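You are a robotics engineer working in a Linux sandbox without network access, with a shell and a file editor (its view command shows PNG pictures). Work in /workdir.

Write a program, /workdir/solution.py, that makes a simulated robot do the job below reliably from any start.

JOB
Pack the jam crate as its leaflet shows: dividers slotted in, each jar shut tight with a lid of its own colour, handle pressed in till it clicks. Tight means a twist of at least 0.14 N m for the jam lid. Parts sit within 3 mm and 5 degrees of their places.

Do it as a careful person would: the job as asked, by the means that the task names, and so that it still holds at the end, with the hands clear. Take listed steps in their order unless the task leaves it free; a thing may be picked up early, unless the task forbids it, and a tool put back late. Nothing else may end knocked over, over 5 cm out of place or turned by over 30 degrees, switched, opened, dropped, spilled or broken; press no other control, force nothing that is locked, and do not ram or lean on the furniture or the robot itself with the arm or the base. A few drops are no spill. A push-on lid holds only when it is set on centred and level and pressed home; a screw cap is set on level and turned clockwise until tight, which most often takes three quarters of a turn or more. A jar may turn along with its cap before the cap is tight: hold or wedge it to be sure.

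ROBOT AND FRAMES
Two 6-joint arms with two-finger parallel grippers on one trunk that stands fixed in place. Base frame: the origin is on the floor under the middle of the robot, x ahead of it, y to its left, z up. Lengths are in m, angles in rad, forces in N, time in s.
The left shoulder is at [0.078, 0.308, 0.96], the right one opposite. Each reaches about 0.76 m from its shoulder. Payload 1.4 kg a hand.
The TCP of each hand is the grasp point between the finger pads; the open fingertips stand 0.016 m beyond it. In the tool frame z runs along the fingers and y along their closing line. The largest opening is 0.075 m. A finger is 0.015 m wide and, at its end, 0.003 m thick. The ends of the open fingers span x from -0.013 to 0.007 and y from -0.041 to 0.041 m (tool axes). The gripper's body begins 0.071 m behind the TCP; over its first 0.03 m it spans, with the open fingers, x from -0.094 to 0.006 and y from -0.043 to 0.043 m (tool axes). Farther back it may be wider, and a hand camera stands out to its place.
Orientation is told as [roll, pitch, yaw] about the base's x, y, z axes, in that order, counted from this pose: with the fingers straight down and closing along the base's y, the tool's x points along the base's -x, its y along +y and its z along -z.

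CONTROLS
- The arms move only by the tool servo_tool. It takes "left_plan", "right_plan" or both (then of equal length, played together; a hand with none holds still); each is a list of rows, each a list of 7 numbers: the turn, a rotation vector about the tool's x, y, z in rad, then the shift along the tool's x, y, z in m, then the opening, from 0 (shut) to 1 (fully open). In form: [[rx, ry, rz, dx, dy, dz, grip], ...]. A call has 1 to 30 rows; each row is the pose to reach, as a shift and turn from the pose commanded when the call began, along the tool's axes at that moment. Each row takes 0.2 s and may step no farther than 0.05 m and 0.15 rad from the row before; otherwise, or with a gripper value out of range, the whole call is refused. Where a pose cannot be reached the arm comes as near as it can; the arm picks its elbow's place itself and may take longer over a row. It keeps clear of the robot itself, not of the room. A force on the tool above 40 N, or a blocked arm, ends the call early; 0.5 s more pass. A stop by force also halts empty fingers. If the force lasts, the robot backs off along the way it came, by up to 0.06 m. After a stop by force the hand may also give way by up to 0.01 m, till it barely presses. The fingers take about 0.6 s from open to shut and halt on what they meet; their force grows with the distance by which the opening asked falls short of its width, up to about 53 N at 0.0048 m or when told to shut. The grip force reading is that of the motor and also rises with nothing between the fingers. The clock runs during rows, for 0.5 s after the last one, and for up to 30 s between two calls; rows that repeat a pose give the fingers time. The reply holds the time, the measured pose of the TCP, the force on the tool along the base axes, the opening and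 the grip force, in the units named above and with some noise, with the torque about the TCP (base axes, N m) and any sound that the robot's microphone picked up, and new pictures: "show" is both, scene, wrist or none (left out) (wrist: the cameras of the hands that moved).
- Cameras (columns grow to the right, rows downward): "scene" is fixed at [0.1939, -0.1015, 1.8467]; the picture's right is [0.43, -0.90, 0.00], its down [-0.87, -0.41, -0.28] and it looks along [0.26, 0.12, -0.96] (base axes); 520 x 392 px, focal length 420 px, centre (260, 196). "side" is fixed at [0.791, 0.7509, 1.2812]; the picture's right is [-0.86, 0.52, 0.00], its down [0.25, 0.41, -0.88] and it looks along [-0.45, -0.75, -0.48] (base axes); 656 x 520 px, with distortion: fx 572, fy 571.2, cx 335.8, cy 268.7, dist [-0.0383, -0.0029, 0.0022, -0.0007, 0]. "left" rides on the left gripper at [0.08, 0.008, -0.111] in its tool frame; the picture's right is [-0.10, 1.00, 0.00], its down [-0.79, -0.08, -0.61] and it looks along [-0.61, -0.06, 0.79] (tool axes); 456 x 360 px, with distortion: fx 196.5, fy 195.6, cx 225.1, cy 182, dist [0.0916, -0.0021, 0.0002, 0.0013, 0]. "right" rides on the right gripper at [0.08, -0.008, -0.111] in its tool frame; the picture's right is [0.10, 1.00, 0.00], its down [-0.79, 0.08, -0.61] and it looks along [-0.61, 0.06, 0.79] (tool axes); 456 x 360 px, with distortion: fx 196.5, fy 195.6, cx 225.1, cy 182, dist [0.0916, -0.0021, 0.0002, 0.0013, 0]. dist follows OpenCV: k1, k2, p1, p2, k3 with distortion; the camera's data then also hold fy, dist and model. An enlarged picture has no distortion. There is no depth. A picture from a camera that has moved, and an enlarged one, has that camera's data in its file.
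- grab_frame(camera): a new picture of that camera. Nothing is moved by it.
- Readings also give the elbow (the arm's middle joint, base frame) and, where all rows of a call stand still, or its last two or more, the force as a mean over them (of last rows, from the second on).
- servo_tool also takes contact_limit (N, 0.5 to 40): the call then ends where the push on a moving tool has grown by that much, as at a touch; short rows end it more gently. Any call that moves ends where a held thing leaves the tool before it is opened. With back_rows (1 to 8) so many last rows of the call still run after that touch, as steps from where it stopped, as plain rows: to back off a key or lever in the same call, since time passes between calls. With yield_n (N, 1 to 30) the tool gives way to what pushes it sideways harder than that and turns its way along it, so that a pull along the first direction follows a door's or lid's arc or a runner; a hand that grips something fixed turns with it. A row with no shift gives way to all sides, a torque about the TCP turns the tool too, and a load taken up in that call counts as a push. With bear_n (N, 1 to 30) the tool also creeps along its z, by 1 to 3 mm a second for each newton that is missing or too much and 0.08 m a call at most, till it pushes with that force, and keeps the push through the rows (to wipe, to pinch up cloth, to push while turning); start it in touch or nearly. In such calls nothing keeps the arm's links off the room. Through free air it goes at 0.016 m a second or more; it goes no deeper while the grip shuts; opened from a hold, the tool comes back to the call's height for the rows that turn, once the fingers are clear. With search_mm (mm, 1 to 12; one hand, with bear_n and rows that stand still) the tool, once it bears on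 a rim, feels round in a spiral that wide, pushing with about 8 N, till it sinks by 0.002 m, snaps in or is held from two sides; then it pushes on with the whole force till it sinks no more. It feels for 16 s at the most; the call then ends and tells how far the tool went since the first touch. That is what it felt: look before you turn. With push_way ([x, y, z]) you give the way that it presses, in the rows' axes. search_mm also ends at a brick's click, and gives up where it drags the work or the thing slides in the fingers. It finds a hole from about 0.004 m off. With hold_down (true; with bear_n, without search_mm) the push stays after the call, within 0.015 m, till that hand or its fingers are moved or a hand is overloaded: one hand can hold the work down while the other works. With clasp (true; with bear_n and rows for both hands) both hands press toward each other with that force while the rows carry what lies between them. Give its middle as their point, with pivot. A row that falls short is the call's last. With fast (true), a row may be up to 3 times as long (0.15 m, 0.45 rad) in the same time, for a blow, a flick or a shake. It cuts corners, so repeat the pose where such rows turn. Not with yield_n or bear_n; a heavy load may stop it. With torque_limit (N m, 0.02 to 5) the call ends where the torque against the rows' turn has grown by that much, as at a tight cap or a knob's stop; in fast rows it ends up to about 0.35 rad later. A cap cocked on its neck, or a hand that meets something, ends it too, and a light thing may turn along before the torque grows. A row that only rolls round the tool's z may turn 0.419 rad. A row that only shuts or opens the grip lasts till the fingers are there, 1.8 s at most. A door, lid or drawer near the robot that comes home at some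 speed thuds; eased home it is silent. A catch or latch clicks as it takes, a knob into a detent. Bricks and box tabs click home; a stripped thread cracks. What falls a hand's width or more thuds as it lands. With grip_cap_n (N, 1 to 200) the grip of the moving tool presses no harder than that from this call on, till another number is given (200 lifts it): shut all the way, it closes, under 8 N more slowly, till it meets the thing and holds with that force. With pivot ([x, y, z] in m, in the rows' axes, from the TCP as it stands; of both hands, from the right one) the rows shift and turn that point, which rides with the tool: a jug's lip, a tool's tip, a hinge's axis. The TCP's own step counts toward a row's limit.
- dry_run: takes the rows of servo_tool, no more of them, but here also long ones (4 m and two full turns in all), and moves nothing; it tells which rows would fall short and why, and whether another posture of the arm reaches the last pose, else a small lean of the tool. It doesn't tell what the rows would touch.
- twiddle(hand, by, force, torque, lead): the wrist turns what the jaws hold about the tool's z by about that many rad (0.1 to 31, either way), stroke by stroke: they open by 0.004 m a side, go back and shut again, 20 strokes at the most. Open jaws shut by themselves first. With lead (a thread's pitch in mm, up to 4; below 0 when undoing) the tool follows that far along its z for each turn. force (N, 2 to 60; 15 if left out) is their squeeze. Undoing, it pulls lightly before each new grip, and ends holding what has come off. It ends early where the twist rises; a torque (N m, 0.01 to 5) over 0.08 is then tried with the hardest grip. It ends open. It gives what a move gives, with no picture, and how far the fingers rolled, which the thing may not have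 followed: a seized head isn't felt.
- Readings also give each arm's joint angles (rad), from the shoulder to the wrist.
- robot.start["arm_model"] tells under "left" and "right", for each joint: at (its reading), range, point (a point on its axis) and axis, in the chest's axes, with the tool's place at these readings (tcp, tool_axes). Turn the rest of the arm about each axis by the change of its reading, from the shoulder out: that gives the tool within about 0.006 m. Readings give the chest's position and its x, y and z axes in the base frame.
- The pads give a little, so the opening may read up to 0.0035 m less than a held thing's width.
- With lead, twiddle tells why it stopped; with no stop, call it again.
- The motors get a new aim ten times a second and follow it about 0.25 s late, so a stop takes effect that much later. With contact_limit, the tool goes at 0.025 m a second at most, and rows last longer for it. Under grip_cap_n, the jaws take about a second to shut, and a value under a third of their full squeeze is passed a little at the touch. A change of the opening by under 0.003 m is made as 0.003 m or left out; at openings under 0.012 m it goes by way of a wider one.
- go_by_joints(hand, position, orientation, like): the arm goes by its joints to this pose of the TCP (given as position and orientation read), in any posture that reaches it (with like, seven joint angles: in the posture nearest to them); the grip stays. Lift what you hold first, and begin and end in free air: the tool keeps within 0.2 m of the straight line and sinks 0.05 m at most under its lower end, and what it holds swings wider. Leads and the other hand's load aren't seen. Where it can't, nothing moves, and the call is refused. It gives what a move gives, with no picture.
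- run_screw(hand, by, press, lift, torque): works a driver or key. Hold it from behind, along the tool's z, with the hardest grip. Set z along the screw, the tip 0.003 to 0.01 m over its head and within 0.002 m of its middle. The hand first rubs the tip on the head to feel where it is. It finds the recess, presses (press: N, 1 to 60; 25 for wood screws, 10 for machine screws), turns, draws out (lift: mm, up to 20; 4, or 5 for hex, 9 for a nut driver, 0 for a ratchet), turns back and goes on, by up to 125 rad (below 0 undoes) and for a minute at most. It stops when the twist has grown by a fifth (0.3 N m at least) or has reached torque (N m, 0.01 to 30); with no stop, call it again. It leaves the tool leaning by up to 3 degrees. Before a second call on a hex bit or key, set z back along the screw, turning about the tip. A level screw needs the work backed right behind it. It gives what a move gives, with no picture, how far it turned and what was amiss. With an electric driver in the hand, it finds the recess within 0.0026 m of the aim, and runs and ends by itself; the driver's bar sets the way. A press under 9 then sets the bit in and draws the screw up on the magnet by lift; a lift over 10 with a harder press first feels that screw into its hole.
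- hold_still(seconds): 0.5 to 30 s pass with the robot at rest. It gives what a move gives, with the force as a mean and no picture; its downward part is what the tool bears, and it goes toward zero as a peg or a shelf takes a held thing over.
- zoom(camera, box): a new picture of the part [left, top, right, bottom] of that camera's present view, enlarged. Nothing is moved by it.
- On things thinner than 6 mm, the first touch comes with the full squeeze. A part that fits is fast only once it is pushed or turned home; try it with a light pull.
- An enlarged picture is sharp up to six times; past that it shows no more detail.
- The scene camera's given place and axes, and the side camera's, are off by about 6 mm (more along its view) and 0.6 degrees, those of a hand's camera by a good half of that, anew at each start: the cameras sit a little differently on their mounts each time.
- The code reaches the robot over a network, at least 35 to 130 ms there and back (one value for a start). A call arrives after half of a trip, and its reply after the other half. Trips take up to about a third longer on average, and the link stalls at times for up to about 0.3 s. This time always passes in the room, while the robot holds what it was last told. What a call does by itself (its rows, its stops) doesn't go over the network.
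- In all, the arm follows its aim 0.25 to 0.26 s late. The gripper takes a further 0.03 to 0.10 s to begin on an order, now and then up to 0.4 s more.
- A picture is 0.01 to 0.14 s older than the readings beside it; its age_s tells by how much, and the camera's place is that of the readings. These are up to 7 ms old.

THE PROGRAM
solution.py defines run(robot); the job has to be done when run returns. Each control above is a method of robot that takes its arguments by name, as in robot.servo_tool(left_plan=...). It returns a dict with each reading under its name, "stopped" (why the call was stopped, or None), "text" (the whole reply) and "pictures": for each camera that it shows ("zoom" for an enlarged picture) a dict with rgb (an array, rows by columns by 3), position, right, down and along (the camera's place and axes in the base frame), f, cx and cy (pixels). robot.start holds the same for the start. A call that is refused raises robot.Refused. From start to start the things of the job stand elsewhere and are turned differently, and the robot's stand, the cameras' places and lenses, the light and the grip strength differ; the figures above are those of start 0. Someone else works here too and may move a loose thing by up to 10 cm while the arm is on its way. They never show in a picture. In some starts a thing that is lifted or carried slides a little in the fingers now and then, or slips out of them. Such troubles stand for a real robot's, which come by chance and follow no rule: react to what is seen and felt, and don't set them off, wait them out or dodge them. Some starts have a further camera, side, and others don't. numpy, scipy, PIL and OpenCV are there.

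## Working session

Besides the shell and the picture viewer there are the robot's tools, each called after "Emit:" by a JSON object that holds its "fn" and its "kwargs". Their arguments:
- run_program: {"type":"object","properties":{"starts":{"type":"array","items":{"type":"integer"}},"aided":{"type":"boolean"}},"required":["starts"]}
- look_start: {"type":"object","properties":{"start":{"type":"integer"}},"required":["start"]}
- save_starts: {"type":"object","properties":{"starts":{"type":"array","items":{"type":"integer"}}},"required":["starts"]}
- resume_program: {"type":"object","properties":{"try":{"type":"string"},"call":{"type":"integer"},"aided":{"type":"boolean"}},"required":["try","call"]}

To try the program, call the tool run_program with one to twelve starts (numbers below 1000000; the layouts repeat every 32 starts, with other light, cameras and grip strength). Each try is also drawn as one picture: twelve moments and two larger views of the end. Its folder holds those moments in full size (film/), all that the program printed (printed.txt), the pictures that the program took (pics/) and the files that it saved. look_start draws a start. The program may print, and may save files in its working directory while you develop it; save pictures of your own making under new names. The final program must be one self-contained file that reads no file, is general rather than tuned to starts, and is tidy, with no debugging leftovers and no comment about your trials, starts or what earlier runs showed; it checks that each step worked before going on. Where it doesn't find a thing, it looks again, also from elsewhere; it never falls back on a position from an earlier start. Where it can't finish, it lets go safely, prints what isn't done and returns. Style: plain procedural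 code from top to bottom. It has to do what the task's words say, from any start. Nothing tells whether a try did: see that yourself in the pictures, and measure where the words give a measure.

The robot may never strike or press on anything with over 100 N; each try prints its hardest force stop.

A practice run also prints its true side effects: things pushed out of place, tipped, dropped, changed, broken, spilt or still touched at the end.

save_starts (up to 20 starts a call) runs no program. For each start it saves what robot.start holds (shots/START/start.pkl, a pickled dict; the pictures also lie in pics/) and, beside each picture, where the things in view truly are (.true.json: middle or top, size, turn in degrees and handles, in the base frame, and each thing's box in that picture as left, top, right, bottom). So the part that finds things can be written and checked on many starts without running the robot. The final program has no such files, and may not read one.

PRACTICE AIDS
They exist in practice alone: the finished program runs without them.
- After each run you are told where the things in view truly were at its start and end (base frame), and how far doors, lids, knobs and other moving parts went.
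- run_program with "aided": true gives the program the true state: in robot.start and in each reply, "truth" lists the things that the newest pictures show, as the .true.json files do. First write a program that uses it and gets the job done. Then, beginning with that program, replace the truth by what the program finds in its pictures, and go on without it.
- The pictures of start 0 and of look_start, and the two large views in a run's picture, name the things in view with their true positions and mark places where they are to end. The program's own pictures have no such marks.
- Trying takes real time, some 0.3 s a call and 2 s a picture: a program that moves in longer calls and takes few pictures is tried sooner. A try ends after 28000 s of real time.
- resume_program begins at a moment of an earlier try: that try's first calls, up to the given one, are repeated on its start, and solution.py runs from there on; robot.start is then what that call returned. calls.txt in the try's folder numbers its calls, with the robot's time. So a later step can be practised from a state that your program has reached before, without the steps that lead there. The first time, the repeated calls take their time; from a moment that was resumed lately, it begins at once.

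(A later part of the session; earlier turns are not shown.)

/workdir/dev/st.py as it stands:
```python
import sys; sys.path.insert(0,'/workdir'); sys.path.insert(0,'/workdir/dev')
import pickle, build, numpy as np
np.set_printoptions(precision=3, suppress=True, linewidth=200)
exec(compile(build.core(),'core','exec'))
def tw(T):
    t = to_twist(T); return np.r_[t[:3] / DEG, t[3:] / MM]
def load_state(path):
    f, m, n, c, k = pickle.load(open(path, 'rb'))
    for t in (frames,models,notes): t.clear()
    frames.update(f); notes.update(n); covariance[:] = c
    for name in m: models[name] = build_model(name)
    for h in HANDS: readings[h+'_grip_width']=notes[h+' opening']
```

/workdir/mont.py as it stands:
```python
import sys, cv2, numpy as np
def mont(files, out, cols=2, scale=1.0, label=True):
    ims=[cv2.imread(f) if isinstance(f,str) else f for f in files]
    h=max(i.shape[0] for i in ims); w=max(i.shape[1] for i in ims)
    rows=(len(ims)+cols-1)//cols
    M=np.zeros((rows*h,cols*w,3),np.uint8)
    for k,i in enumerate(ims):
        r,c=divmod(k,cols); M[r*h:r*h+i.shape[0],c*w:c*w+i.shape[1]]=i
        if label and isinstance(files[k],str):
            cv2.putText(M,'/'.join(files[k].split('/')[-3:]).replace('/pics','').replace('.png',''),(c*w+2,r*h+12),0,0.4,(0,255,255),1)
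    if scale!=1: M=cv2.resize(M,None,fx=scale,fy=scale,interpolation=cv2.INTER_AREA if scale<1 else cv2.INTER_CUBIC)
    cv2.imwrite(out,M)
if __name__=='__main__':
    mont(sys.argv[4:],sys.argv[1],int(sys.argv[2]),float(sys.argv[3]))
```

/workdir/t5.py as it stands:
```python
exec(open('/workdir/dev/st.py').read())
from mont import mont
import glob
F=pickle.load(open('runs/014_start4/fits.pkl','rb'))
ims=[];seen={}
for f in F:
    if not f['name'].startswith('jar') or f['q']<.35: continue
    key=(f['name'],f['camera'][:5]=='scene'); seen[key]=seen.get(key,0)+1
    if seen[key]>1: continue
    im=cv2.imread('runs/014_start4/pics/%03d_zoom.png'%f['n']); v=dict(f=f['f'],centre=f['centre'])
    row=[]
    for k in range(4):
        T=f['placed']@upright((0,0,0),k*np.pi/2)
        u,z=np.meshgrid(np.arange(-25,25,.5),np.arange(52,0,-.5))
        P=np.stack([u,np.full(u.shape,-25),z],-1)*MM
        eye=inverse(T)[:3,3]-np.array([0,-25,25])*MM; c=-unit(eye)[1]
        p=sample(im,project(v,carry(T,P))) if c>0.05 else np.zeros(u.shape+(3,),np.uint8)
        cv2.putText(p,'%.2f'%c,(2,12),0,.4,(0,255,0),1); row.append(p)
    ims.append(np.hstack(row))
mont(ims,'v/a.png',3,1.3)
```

View /workdir/v/a.png

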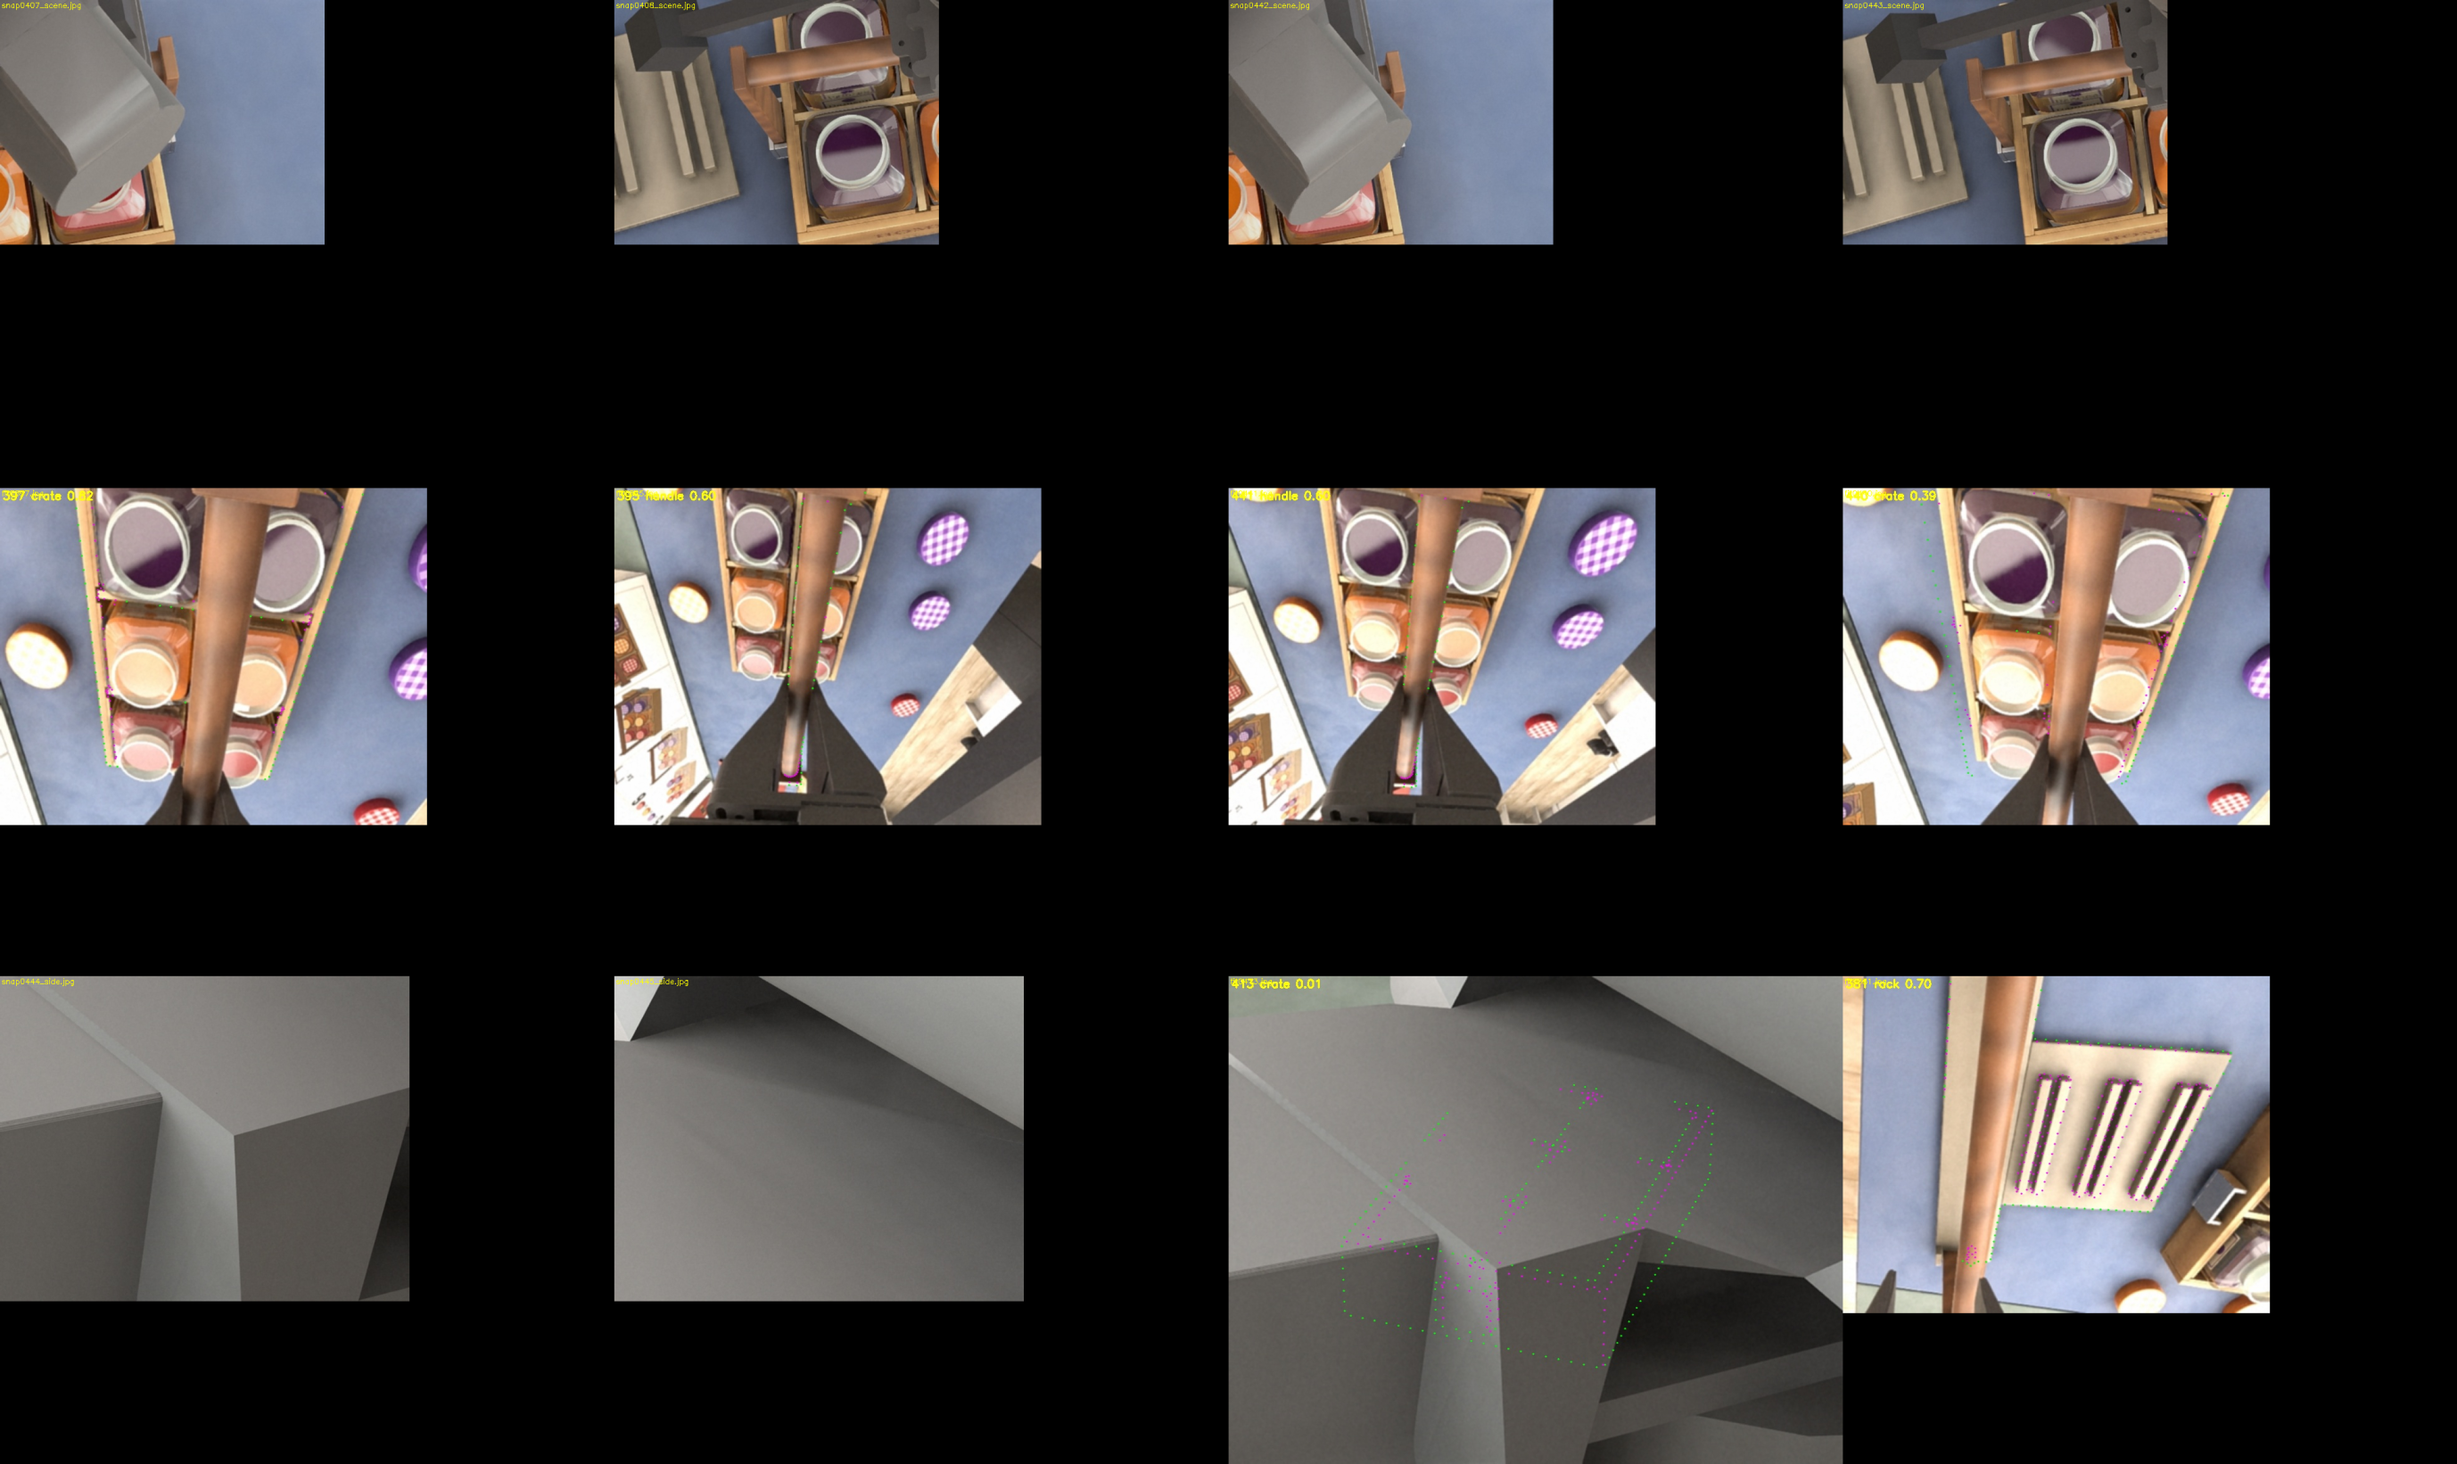

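```bash
cd /workdir && ls runs/014_start4/pics | wc -l; ls runs/014_start4/pics | head -12 | tr '\n' ' '; sed -i "s|im=cv2.imread('runs/014_start4/pics/%03d_zoom.png'%f\['n'\])|im=cv2.resize(cv2.imread('runs/014_start4/fit%04d.jpg'%f['n']),None,fx=1/1.5,fy=1/1.5,interpolation=cv2.INTER_AREA)|" t5.py && rm v/a.png && python3 t5.py; ls v/a.png
```

```text
302
000_left.json 000_left.png 000_right.json 000_right.png 000_scene.json 000_scene.png 000_side.json 000_side.png 004_zoom.json 004_zoom.png 005_zoom.json 005_zoom.png v/a.png
```

View /workdir/v/a.png

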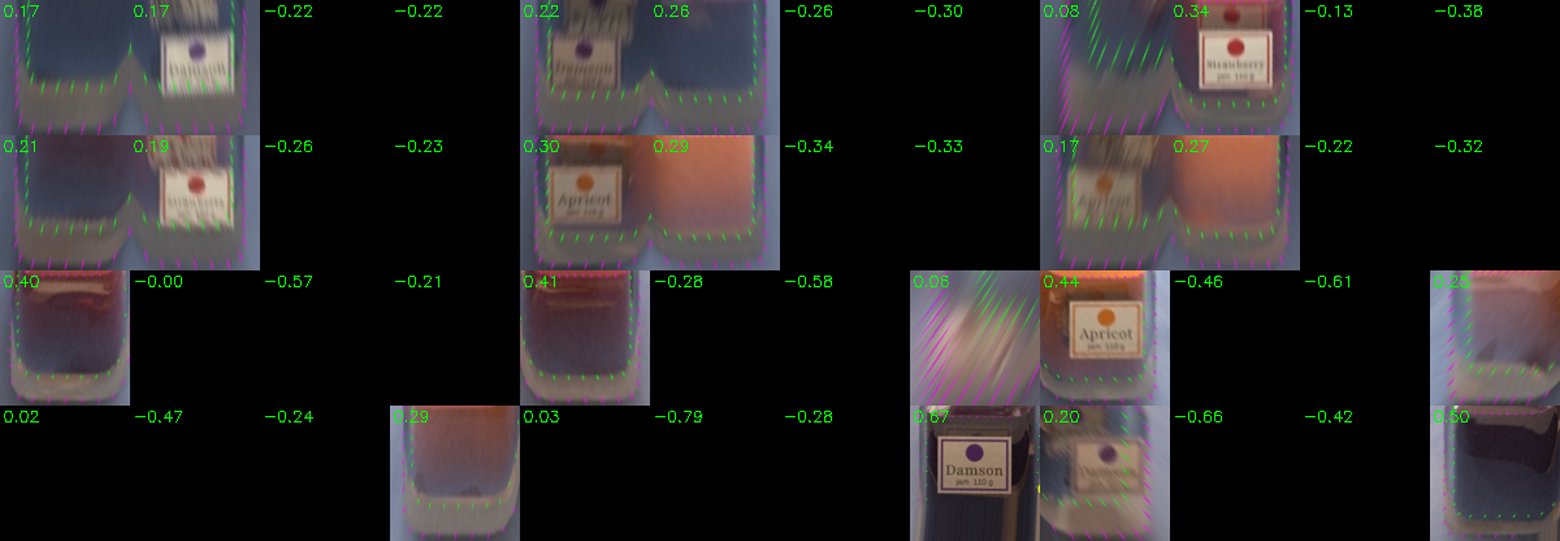

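```bash
cd /workdir && ls -la . src dev runs | head -120 && wc -l src/*.py dev/*.py
```

```text
.:
total 168
drwxr-xr-x  9 agent agent  4096 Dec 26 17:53 .
drwxr-xr-x 22 root  root   4096 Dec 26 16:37 ..
-rw-r--r--  1 agent agent   351 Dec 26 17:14 build.py
drwxr-xr-x  2 agent agent  4096 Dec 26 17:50 dev
-rw-r--r--  1 agent agent  1117 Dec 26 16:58 lay.py
-rw-r--r--  1 agent agent   813 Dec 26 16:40 mont.py
drwxr-xr-x  2 agent agent  4096 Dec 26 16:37 pics
drwxr-xr-x 28 agent agent  4096 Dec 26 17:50 runs
drwxr-xr-x 18 agent agent  4096 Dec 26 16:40 shots
-rw-r--r--  1 agent agent 61633 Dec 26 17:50 solution.py
drwxr-xr-x  2 agent agent  4096 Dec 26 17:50 src
drwxr-xr-x  3 agent agent  4096 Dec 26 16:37 start0
-rw-r--r--  1 agent agent   620 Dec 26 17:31 t1.py
-rw-r--r--  1 agent agent  1736 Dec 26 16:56 t10.py
-rw-r--r--  1 agent agent   805 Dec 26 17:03 t11.py
-rw-r--r--  1 agent agent   452 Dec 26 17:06 t12.py
-rw-r--r--  1 agent agent  1163 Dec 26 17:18 t13.py
-rw-r--r--  1 agent agent   460 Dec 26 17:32 t2.py
-rw-r--r--  1 agent agent  1018 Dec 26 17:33 t3.py
-rw-r--r--  1 agent agent  1371 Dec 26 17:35 t4.py
-rw-r--r--  1 agent agent   967 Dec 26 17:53 t5.py
-rw-r--r--  1 agent agent  1492 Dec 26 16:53 t6.py
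-rw-r--r--  1 agent agent  1817 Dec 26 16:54 t7.py
-rw-r--r--  1 agent agent  3490 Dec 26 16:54 t8.py
-rw-r--r--  1 agent agent  1482 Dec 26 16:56 t9.py
drwxr-xr-x  2 agent agent  4096 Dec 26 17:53 v

dev:
total 88
drwxr-xr-x 2 agent agent 4096 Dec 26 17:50 .
drwxr-xr-x 9 agent agent 4096 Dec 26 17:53 ..
-rw-r--r-- 1 agent agent 2054 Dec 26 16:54 bundle.py
-rw-r--r-- 1 agent agent 1375 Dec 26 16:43 e1.py
-rw-r--r-- 1 agent agent 2883 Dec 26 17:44 e10.py
-rw-r--r-- 1 agent agent 1884 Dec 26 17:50 e11.py
-rw-r--r-- 1 agent agent 1999 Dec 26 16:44 e2.py
-rw-r--r-- 1 agent agent 2426 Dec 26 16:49 e3.py
-rw-r--r-- 1 agent agent 2025 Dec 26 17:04 e4.py
-rw-r--r-- 1 agent agent 1666 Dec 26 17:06 e5.py
-rw-r--r-- 1 agent agent 1202 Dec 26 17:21 e6.py
-rw-r--r-- 1 agent agent 1935 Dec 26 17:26 e7.py
-rw-r--r-- 1 agent agent 2028 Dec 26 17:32 e8.py
-rw-r--r-- 1 agent agent 1950 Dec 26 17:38 e9.py
-rw-r--r-- 1 agent agent 2576 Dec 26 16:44 kin0.py
-rw-r--r-- 1 agent agent 4180 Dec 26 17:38 mock.py
-rw-r--r-- 1 agent agent 4091 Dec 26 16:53 off.py
-rw-r--r-- 1 agent agent 6475 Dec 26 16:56 shapes.py
-rw-r--r-- 1 agent agent  579 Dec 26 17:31 st.py
-rw-r--r-- 1 agent agent 3691 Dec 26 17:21 trace.py

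runs:
total 112
drwxr-xr-x 28 agent agent 4096 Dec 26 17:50 .
drwxr-xr-x  9 agent agent 4096 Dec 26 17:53 ..
drwxr-xr-x  4 agent agent 4096 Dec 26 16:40 002_start0
drwxr-xr-x  4 agent agent 4096 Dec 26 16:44 003_start4
drwxr-xr-x  4 agent agent 4096 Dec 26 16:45 004_start4
drwxr-xr-x  4 agent agent 4096 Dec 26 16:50 005_start1
drwxr-xr-x  4 agent agent 4096 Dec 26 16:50 005_start10
drwxr-xr-x  4 agent agent 4096 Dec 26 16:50 005_start15
drwxr-xr-x  4 agent agent 4096 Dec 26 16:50 005_start5
drwxr-xr-x  4 agent agent 4096 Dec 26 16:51 005_start6
drwxr-xr-x  4 agent agent 4096 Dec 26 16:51 005_start7
drwxr-xr-x  4 agent agent 4096 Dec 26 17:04 006_start4
drwxr-xr-x  4 agent agent 4096 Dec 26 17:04 006_start9
drwxr-xr-x  4 agent agent 4096 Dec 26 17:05 007_start4
drwxr-xr-x  4 agent agent 4096 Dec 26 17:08 008_start4
drwxr-xr-x  4 agent agent 4096 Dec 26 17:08 008_start9
drwxr-xr-x  4 agent agent 4096 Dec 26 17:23 009_start0
drwxr-xr-x  4 agent agent 4096 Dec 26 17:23 009_start4
drwxr-xr-x  4 agent agent 4096 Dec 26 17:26 010_start4
drwxr-xr-x  4 agent agent 4096 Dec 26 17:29 011_start4
drwxr-xr-x  4 agent agent 4096 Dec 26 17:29 011_start9
drwxr-xr-x  4 agent agent 4096 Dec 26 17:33 012_start0
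drwxr-xr-x  4 agent agent 4096 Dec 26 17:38 013_start4
drwxr-xr-x  4 agent agent 4096 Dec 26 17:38 013_start9
drwxr-xr-x  4 agent agent 4096 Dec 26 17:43 014_start4
drwxr-xr-x  4 agent agent 4096 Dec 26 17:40 014_start9
drwxr-xr-x  4 agent agent 4096 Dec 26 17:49 015_start4
drwxr-xr-x  4 agent agent 4096 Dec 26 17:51 016_start4

src:
total 88
drwxr-xr-x 2 agent agent 4096 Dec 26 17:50 .
drwxr-xr-x 9 agent agent 4096 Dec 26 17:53 ..
-rw-r--r-- 1 agent agent 2451 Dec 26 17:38 a_base.py
-rw-r--r-- 1 agent agent 5392 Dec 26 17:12 b_solids.py
-rw-r--r-- 1 agent agent 4671 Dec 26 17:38 c_parts.py
-rw-r--r-- 1 agent agent 7126 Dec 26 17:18 d_fit.py
-rw-r--r-- 1 agent agent 2273 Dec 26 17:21 e_arm.py
-rw-r--r-- 1 agent agent 5785 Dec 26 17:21 f_filter.py
-rw-r--r-- 1 agent agent 9774 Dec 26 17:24 g_look.py
-rw-r--r-- 1 agent agent 8527 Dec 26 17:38 h_move.py
-rw-r--r-- 1 agent agent 4270 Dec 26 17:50 i_plan.py
-rw-r--r-- 1 agent agent 5775 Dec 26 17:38 j_handle.py
    84 src/a_base.py
   106 src/b_solids.py
    85 src/c_parts.py
   128 src/d_fit.py
    43 src/e_arm.py
   139 src/f_filter.py
   184 src/g_look.py
   165 src/h_move.py
    81 src/i_plan.py
   127 src/j_handle.py
    35 dev/bundle.py
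    22 dev/e1.py
    48 dev/e10.py
    36 dev/e11.py
    38 dev/e2.py
    43 dev/e3.py
    37 dev/e4.py
    31 dev/e5.py
    20 dev/e6.py
    32 dev/e7.py
    38 dev/e8.py
    32 dev/e9.py
    49 dev/kin0.py
    62 dev/mock.py
    78 dev/off.py
    74 dev/shapes.py
    12 dev/st.py
    51 dev/trace.py
  1880 total
```

```bash
cd /workdir && cat build.py src/a_base.py src/b_solids.py src/c_parts.py
```

```text
import glob,sys
def core(): return '\n\n\n'.join(open(f).read().strip('\n') for f in sorted(glob.glob('/workdir/src/*.py')))+'\n'
if __name__=='__main__':
    s=core()
    for f in sys.argv[1:]: s+='\n\n'+open('/workdir/dev/'+f).read()
    open('/workdir/solution.py','w').write(s); compile(s,'solution.py','exec'); print(len(s.splitlines()),'lines')
"""Packs the jam crate: dividers, jars, lids and handle, in the order of the leaflet.

Every part is found by fitting the edges of its model to camera pictures. The fits feed one
Kalman filter that holds the poses of the parts, the cameras and the hands' true poses.
Lengths are in m and angles in rad, unless a name or comment says mm.
"""
import itertools

import cv2
import numpy as np
from scipy.spatial.transform import Rotation

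MM = 0.001
DEG = np.pi / 180
TABLE_Z = 0.74
HANDS = ("left", "right")
UP = np.array([0.0, 0.0, 1.0])
FINGERS_DOWN = np.diag([-1.0, 1.0, -1.0])


# ---------------------------------------------------------------- poses

def unit(v):
    return v / np.maximum(np.linalg.norm(v, axis=-1, keepdims=True), 1e-12)


def wrap(angle, period=2 * np.pi):
    return (angle + period / 2) % period - period / 2


def turn(vector):
    return Rotation.from_rotvec(vector).as_matrix()


def pose(rotation=np.eye(3), position=(0, 0, 0)):
    matrix = np.zeros(np.broadcast_shapes(rotation.shape[:-2], np.shape(position)[:-1]) + (4, 4))
    matrix[..., :3, :3], matrix[..., :3, 3], matrix[..., 3, 3] = rotation, position, 1
    return matrix


def shift(x=0.0, y=0.0, z=0.0):
    return pose(position=(x, y, z))


def upright(position, yaw=0.0):
    return pose(turn(yaw * UP), position)


def inverse(matrix):
    return pose(matrix[:3, :3].T, -matrix[:3, :3].T @ matrix[:3, 3])


def carry(matrix, points):
    """Points moved by a pose, or by each of many poses."""
    return points @ np.swapaxes(matrix[..., :3, :3], -1, -2) + (matrix[:3, 3] if matrix.ndim == 2 else matrix[:, None, :3, 3])


def from_twist(twist):
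    return pose(turn(twist[..., :3]), twist[..., 3:])


def to_twist(matrix):
    return np.concatenate([Rotation.from_matrix(matrix[..., :3, :3]).as_rotvec(), matrix[..., :3, 3]], -1)


def adjoint(matrix):
    """Carries a small twist (turn, shift) from the frame of matrix into its parent frame."""
    rotation = matrix[:3, :3]
    return np.block([[rotation, np.zeros((3, 3))], [np.cross(matrix[:3, 3], rotation.T).T, rotation]])


def yaw_of(matrix):
    return np.arctan2(matrix[1, 0], matrix[0, 0])


def tilt_of(matrix):
    return np.arccos(np.clip(matrix[2, 2], -1, 1))


def tool_pose(position, yaw=0.0, pitch=0.0):
    """The fingers point down, leaning by pitch toward the heading yaw; the camera trails behind."""
    return pose(turn(yaw * UP) @ turn([0, -pitch, 0]) @ FINGERS_DOWN, position)


# ---------------------------------------------------------------- models made of convex solids

def solid(rings, colour, crease=0.5, weight=1.0, opaque=True, spacing=6 * MM):
    """A convex solid lofted through rings of corners (mm), with sample points on its edges.

    An edge counts with weight where it is an outline, and with crease where both its faces show.
    """
    rings = np.array(rings, float) * MM
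    ahead = np.roll(rings, -1, 1)
    middle = rings.mean((0, 1))
    along = ahead - rings
    sides = unit(np.cross(along[:-1] + along[1:], rings[1:] - rings[:-1]))
    cap = unit(np.cross(rings[0] - rings[0].mean(0), along[0]).sum(0))
    faces = np.concatenate([np.broadcast_to(cap, rings[:1].shape), sides, np.broadcast_to(cap, rings[:1].shape)])
    on_face = np.concatenate([rings[:1], rings[:-1], rings[-1:]])
    faces = faces * np.sign(((on_face - middle) * faces).sum(-1, keepdims=True))
    groups = [(rings, ahead, faces[:-1], faces[1:]), (rings[:-1], rings[1:], faces[1:-1], np.roll(faces[1:-1], 1, 1))]
    start, end, first, second = (np.concatenate([g[k].reshape(-1, 3) for g in groups]) for k in range(4))
    counts = np.maximum(1, np.linalg.norm(end - start, axis=1) / spacing + 0.37).astype(int)
    edge = np.repeat(np.arange(len(counts)), counts)
    share = np.concatenate([(np.arange(n) + 0.5) / n for n in counts])[:, None]
    planes = np.c_[faces.reshape(-1, 3), (faces * on_face).sum(-1).ravel()]
    sharp = (first * second).sum(1)[edge] < 0.8
    return {"point": start[edge] + share * (end - start)[edge], "tangent": unit(end - start)[edge],
            "first": first[edge], "second": second[edge], "crease": crease * sharp,
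            "weight": np.full(len(edge), weight), "colour": np.tile(np.log(np.add(colour, 15.0)), (len(edge), 1)),
            "planes": np.unique(planes.round(7), axis=0), "corners": rings.reshape(-1, 3), "opaque": opaque}


def moved(solids, matrix):
    """Copies of solids at another pose."""
    copies = []
    for part in solids:
        copy = dict(part, point=carry(matrix, part["point"]), corners=carry(matrix, part["corners"]))
        copy.update({key: part[key] @ matrix[:3, :3].T for key in ("tangent", "first", "second")})
        normals = part["planes"][:, :3] @ matrix[:3, :3].T
        copies.append(dict(copy, planes=np.c_[normals, part["planes"][:, 3] + normals @ matrix[:3, 3]]))
    return copies


def depth_outside(part, points):
    """How far points lie outside a solid (below zero inside it)."""
    return (points @ part["planes"][:, :3].T - part["planes"][:, 3]).max(-1)


def assemble(solids):
    """Joins solids to a model, leaving out the edges that are buried or lie in flush joints."""
    keys = ("point", "tangent", "first", "second", "crease", "weight", "colour")
    model = {key: np.concatenate([part[key] for part in solids]) for key in keys}
    first, second = model["first"], model["second"]
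    owner = np.repeat(np.arange(len(solids)), [len(part["point"]) for part in solids])

    def filled(offset):
        probe = model["point"] + 0.1 * MM * offset
        return np.any([(depth_outside(part, probe) < 0) & (owner != k) & part["opaque"]
                       for k, part in enumerate(solids)], axis=0)

    past_first, past_second = (filled(unit(a - b * (a * b).sum(1, keepdims=True)) - 0.3 * b)
                               for a, b in ((second, first), (first, second)))
    beyond = filled(first + second)
    keep = (past_first == beyond) & ~past_second | (past_second == beyond) & ~past_first
    model["hollow"] = beyond
    model = {key: value[keep] for key, value in model.items()}
    model["solids"] = solids
    model["corners"] = np.concatenate([part["corners"] for part in solids])
    return model


def slab(outline, axis, low, high, colour, **look):
    """A flat outline drawn out along an axis from low to high."""
    return solid([np.insert(np.array(outline, float), axis, level, axis=1) for level in (low, high)], colour, **look)


def block(xs, ys, zs, colour, **look):
    return slab([(xs[0], ys[0]), (xs[1], ys[0]), (xs[1], ys[1]), (xs[0], ys[1])], 2, *zs, colour, **look)


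def circle(radius, count=40):
    angles = np.arange(count) * 2 * np.pi / count
    return radius * np.c_[np.cos(angles), np.sin(angles)]


def rounded_square(half, radius):
    angles = (np.arange(4)[:, None] + np.linspace(0, 1, 4)).ravel() * np.pi / 2
    centres = np.repeat([(1, 1), (-1, 1), (-1, -1), (1, -1)], 4, axis=0) * (half - radius)
    return centres + radius * np.c_[np.cos(angles), np.sin(angles)]


def stack(levels, colour, **look):
    """A solid through (outline, height) levels."""
    return solid([np.insert(outline, 2, height, axis=1) for outline, height in levels], colour, **look)


def patch(outline, height, colour, **look):
    """A level patch of colour: so thin and so undercut that its whole border is an outline."""
    return stack([(outline * 0.01, height - 0.02), (outline, height)], colour, **look)


def ray_span(part, origins, directions):
    """Where rays enter and leave a solid; they miss it where the first exceeds the second."""
    normals, offsets = part["planes"][:, :3], part["planes"][:, 3]
    rate = directions @ normals.T
    reach = (offsets - origins @ normals.T) / np.where(np.abs(rate) < 1e-12, 1e-12, rate)
    return np.where(rate < 0, reach, -np.inf).max(-1), np.where(rate >= 0, reach, np.inf).min(-1)


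# ---------------------------------------------------------------- the parts (models in mm, origin under the middle)

MAT, PINE, BIRCH, WALNUT = (85, 105, 145), (205, 160, 100), (215, 190, 130), (130, 80, 55)
GREY, STEEL, WHITE, BLACK = (125, 120, 100), (200, 200, 200), (240, 240, 240), (25, 25, 27)
JAMS = {"red": (170, 45, 50), "orange": (215, 125, 50), "purple": (75, 55, 75)}
CLOTHS = {"red": (190, 70, 75), "orange": (220, 150, 70), "purple": (125, 85, 160)}
FLOOR_Z, WALL_Z, SOCKET_Z = 4.7 * MM, 40 * MM, 33.8 * MM
DIVIDER_HEIGHT, JAR_HEIGHT, LID_HEIGHT, BAR_Z = 34 * MM, 66 * MM, 14 * MM, 108.2 * MM
RACK_PLACES = {"short divider 1": shift(0, 80 * MM, 6 * MM), "short divider 2": shift(0, 40 * MM, 6 * MM),
               "long divider": shift(0, 0, 6 * MM), "handle": shift(0, -46 * MM, 6 * MM)}


def crate_solids():
    solids = [block((-90.6, 90.6), (-62.5, 62.5), (0, 4), PINE)]
    steel = {"colour": STEEL, "crease": 0.3, "weight": 0.5}
    for s in (1, -1):
        solids += [block((-90.6, 90.6), (s * 57.4, s * 62.5), (4, 40), PINE),
                   block((s * 85.6, s * 90.6), (-57.4, 57.4), (4, 40), PINE),
                   block((s * 98.1, s * 100.6), (-13, 13), (12, 33.8), **steel)]
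        solids += [block(xs, (s * 55.4, s * 57.4), (4, 40), PINE)
                   for xs in ((-85.6, -30.85), (-26.15, 26.15), (30.85, 85.6))]
        for t in (1, -1):
            solids += [block((s * 83.6, s * 85.6), (t * 2.35, t * 55.4), (4, 40), PINE),
                       block((s * 90.6, s * 98.1), (t * 10.5, t * 13), (12, 33.8), **steel)]
    return solids


def short_divider_solids():
    wing = np.array([(2.45, 0), (53.95, 0), (56.7, 2.75), (56.7, 34), (3.95, 34), (2.45, 31)])
    return [slab(wing * (s, 1), 1, -2, 2, BIRCH) for s in (1, -1)] + [block((-2.45, 2.45), (-2, 2), (0, 16.5), BIRCH)]


def long_divider_solids():
    wing = np.array([(30.95, 0), (82.25, 0), (85, 2.75), (85, 34), (30.95, 34)])
    solids = [block((-26.05, 26.05), (-2, 2), (0, 34), BIRCH)]
    for s in (1, -1):
        solids += [slab(wing * (s, 1), 1, -2, 2, BIRCH), block((s * 26.05, s * 30.95), (-2, 2), (17.5, 34), BIRCH)]
    return solids


def handle_solids():
    legs = [block((s * 91.6, s * 97.1), (-9.8, 9.8), (0, 120), WALNUT) for s in (1, -1)]
    return legs + [slab(circle(6.9, 24) + (0, BAR_Z / MM), 0, -91.6, 91.6, WALNUT)]


def rack_solids():
    solids = [block((-49.8, 49.8), (-16, 96), (0, 6), GREY), block((-104, 104), (-61.6, -16), (0, 6), GREY)]
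    for s in (1, -1):
        solids += [block((-34.8, 34.8), (y + s * 2.3, y + s * 8.3), (6, 16), GREY) for y in (0, 40, 80)]
        solids += [block((x - 5.8, x + 5.8), (s * 10.3 - 46, s * 15.6 - 46), (6, 16.5), GREY) for x in (-94.35, 94.35)]
    return solids


def jar_solids(colour):
    jam, filling, glass = np.array(JAMS[colour]), rounded_square(22.85, 8.5), rounded_square(24.9, 8.9)
    return [stack([(filling * 0.995, 5.8), (filling * 0.995, 45.9)], 0.8 * jam + 0.1 * np.array(MAT), crease=0, weight=0.5),
            patch(filling, 46.2, 1.15 * jam + 15, spacing=3 * MM),
            stack([(glass, 2), (glass, 42)], MAT, crease=0, weight=0.3, opaque=False),
            stack([(glass, 0), (glass, 48), (0.75 * glass, 52)], MAT, crease=0, weight=0, opaque=False),
            stack([(circle(16.9), 52), (circle(16.9), 65.7)], (150, 150, 150), crease=0, weight=0),
            patch(circle(17), 66, WHITE), patch(circle(15.1), 66.2, 0.5 * jam + 40)]


def lid_solids(colour):
    cloth = np.array(CLOTHS[colour])
    return [stack([(circle(19.85), 0.3), (circle(19.85), 13.2)], 0.7 * cloth ** 2 / cloth.max(), crease=0),
            patch(circle(19.35), 14, 0.7 * cloth + 70, weight=0.7)]


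def finger_solids(opening):
    """Both fingers in the tool's frame, their pads that far (m) apart."""
    sections = ((16, 3.1, -7.3, 5.1, 0.45), (-12.1, 7.7, -26.1, 5.8, 0), (-32, 15.9, -44, 6, 0), (-55, 25.4, -94, 6, 0))
    rings = np.array([[(front, inner, z), (front, outer, z), (back, 3, z), (back, inner, z)]
                      for z, outer, back, front, inner in sections]) + (0, opening / MM / 2, 0)
    return [solid(rings[k:k + 2] * (1, s, 1), BLACK, crease=0, weight=weight, spacing=2 * MM)
            for s in (1, -1) for k, weight in enumerate((1, 1, 0))]


def solids_of(name):
    """Names start with the kind of part; those of jars and lids go on with their colour."""
    kind, *rest = name.split()
    if kind in ("jar", "lid"):
        return (jar_solids if kind == "jar" else lid_solids)(rest[0])
    return {"crate": crate_solids, "rack": rack_solids, "handle": handle_solids,
            "short": short_divider_solids, "long": long_divider_solids}[kind]()
```

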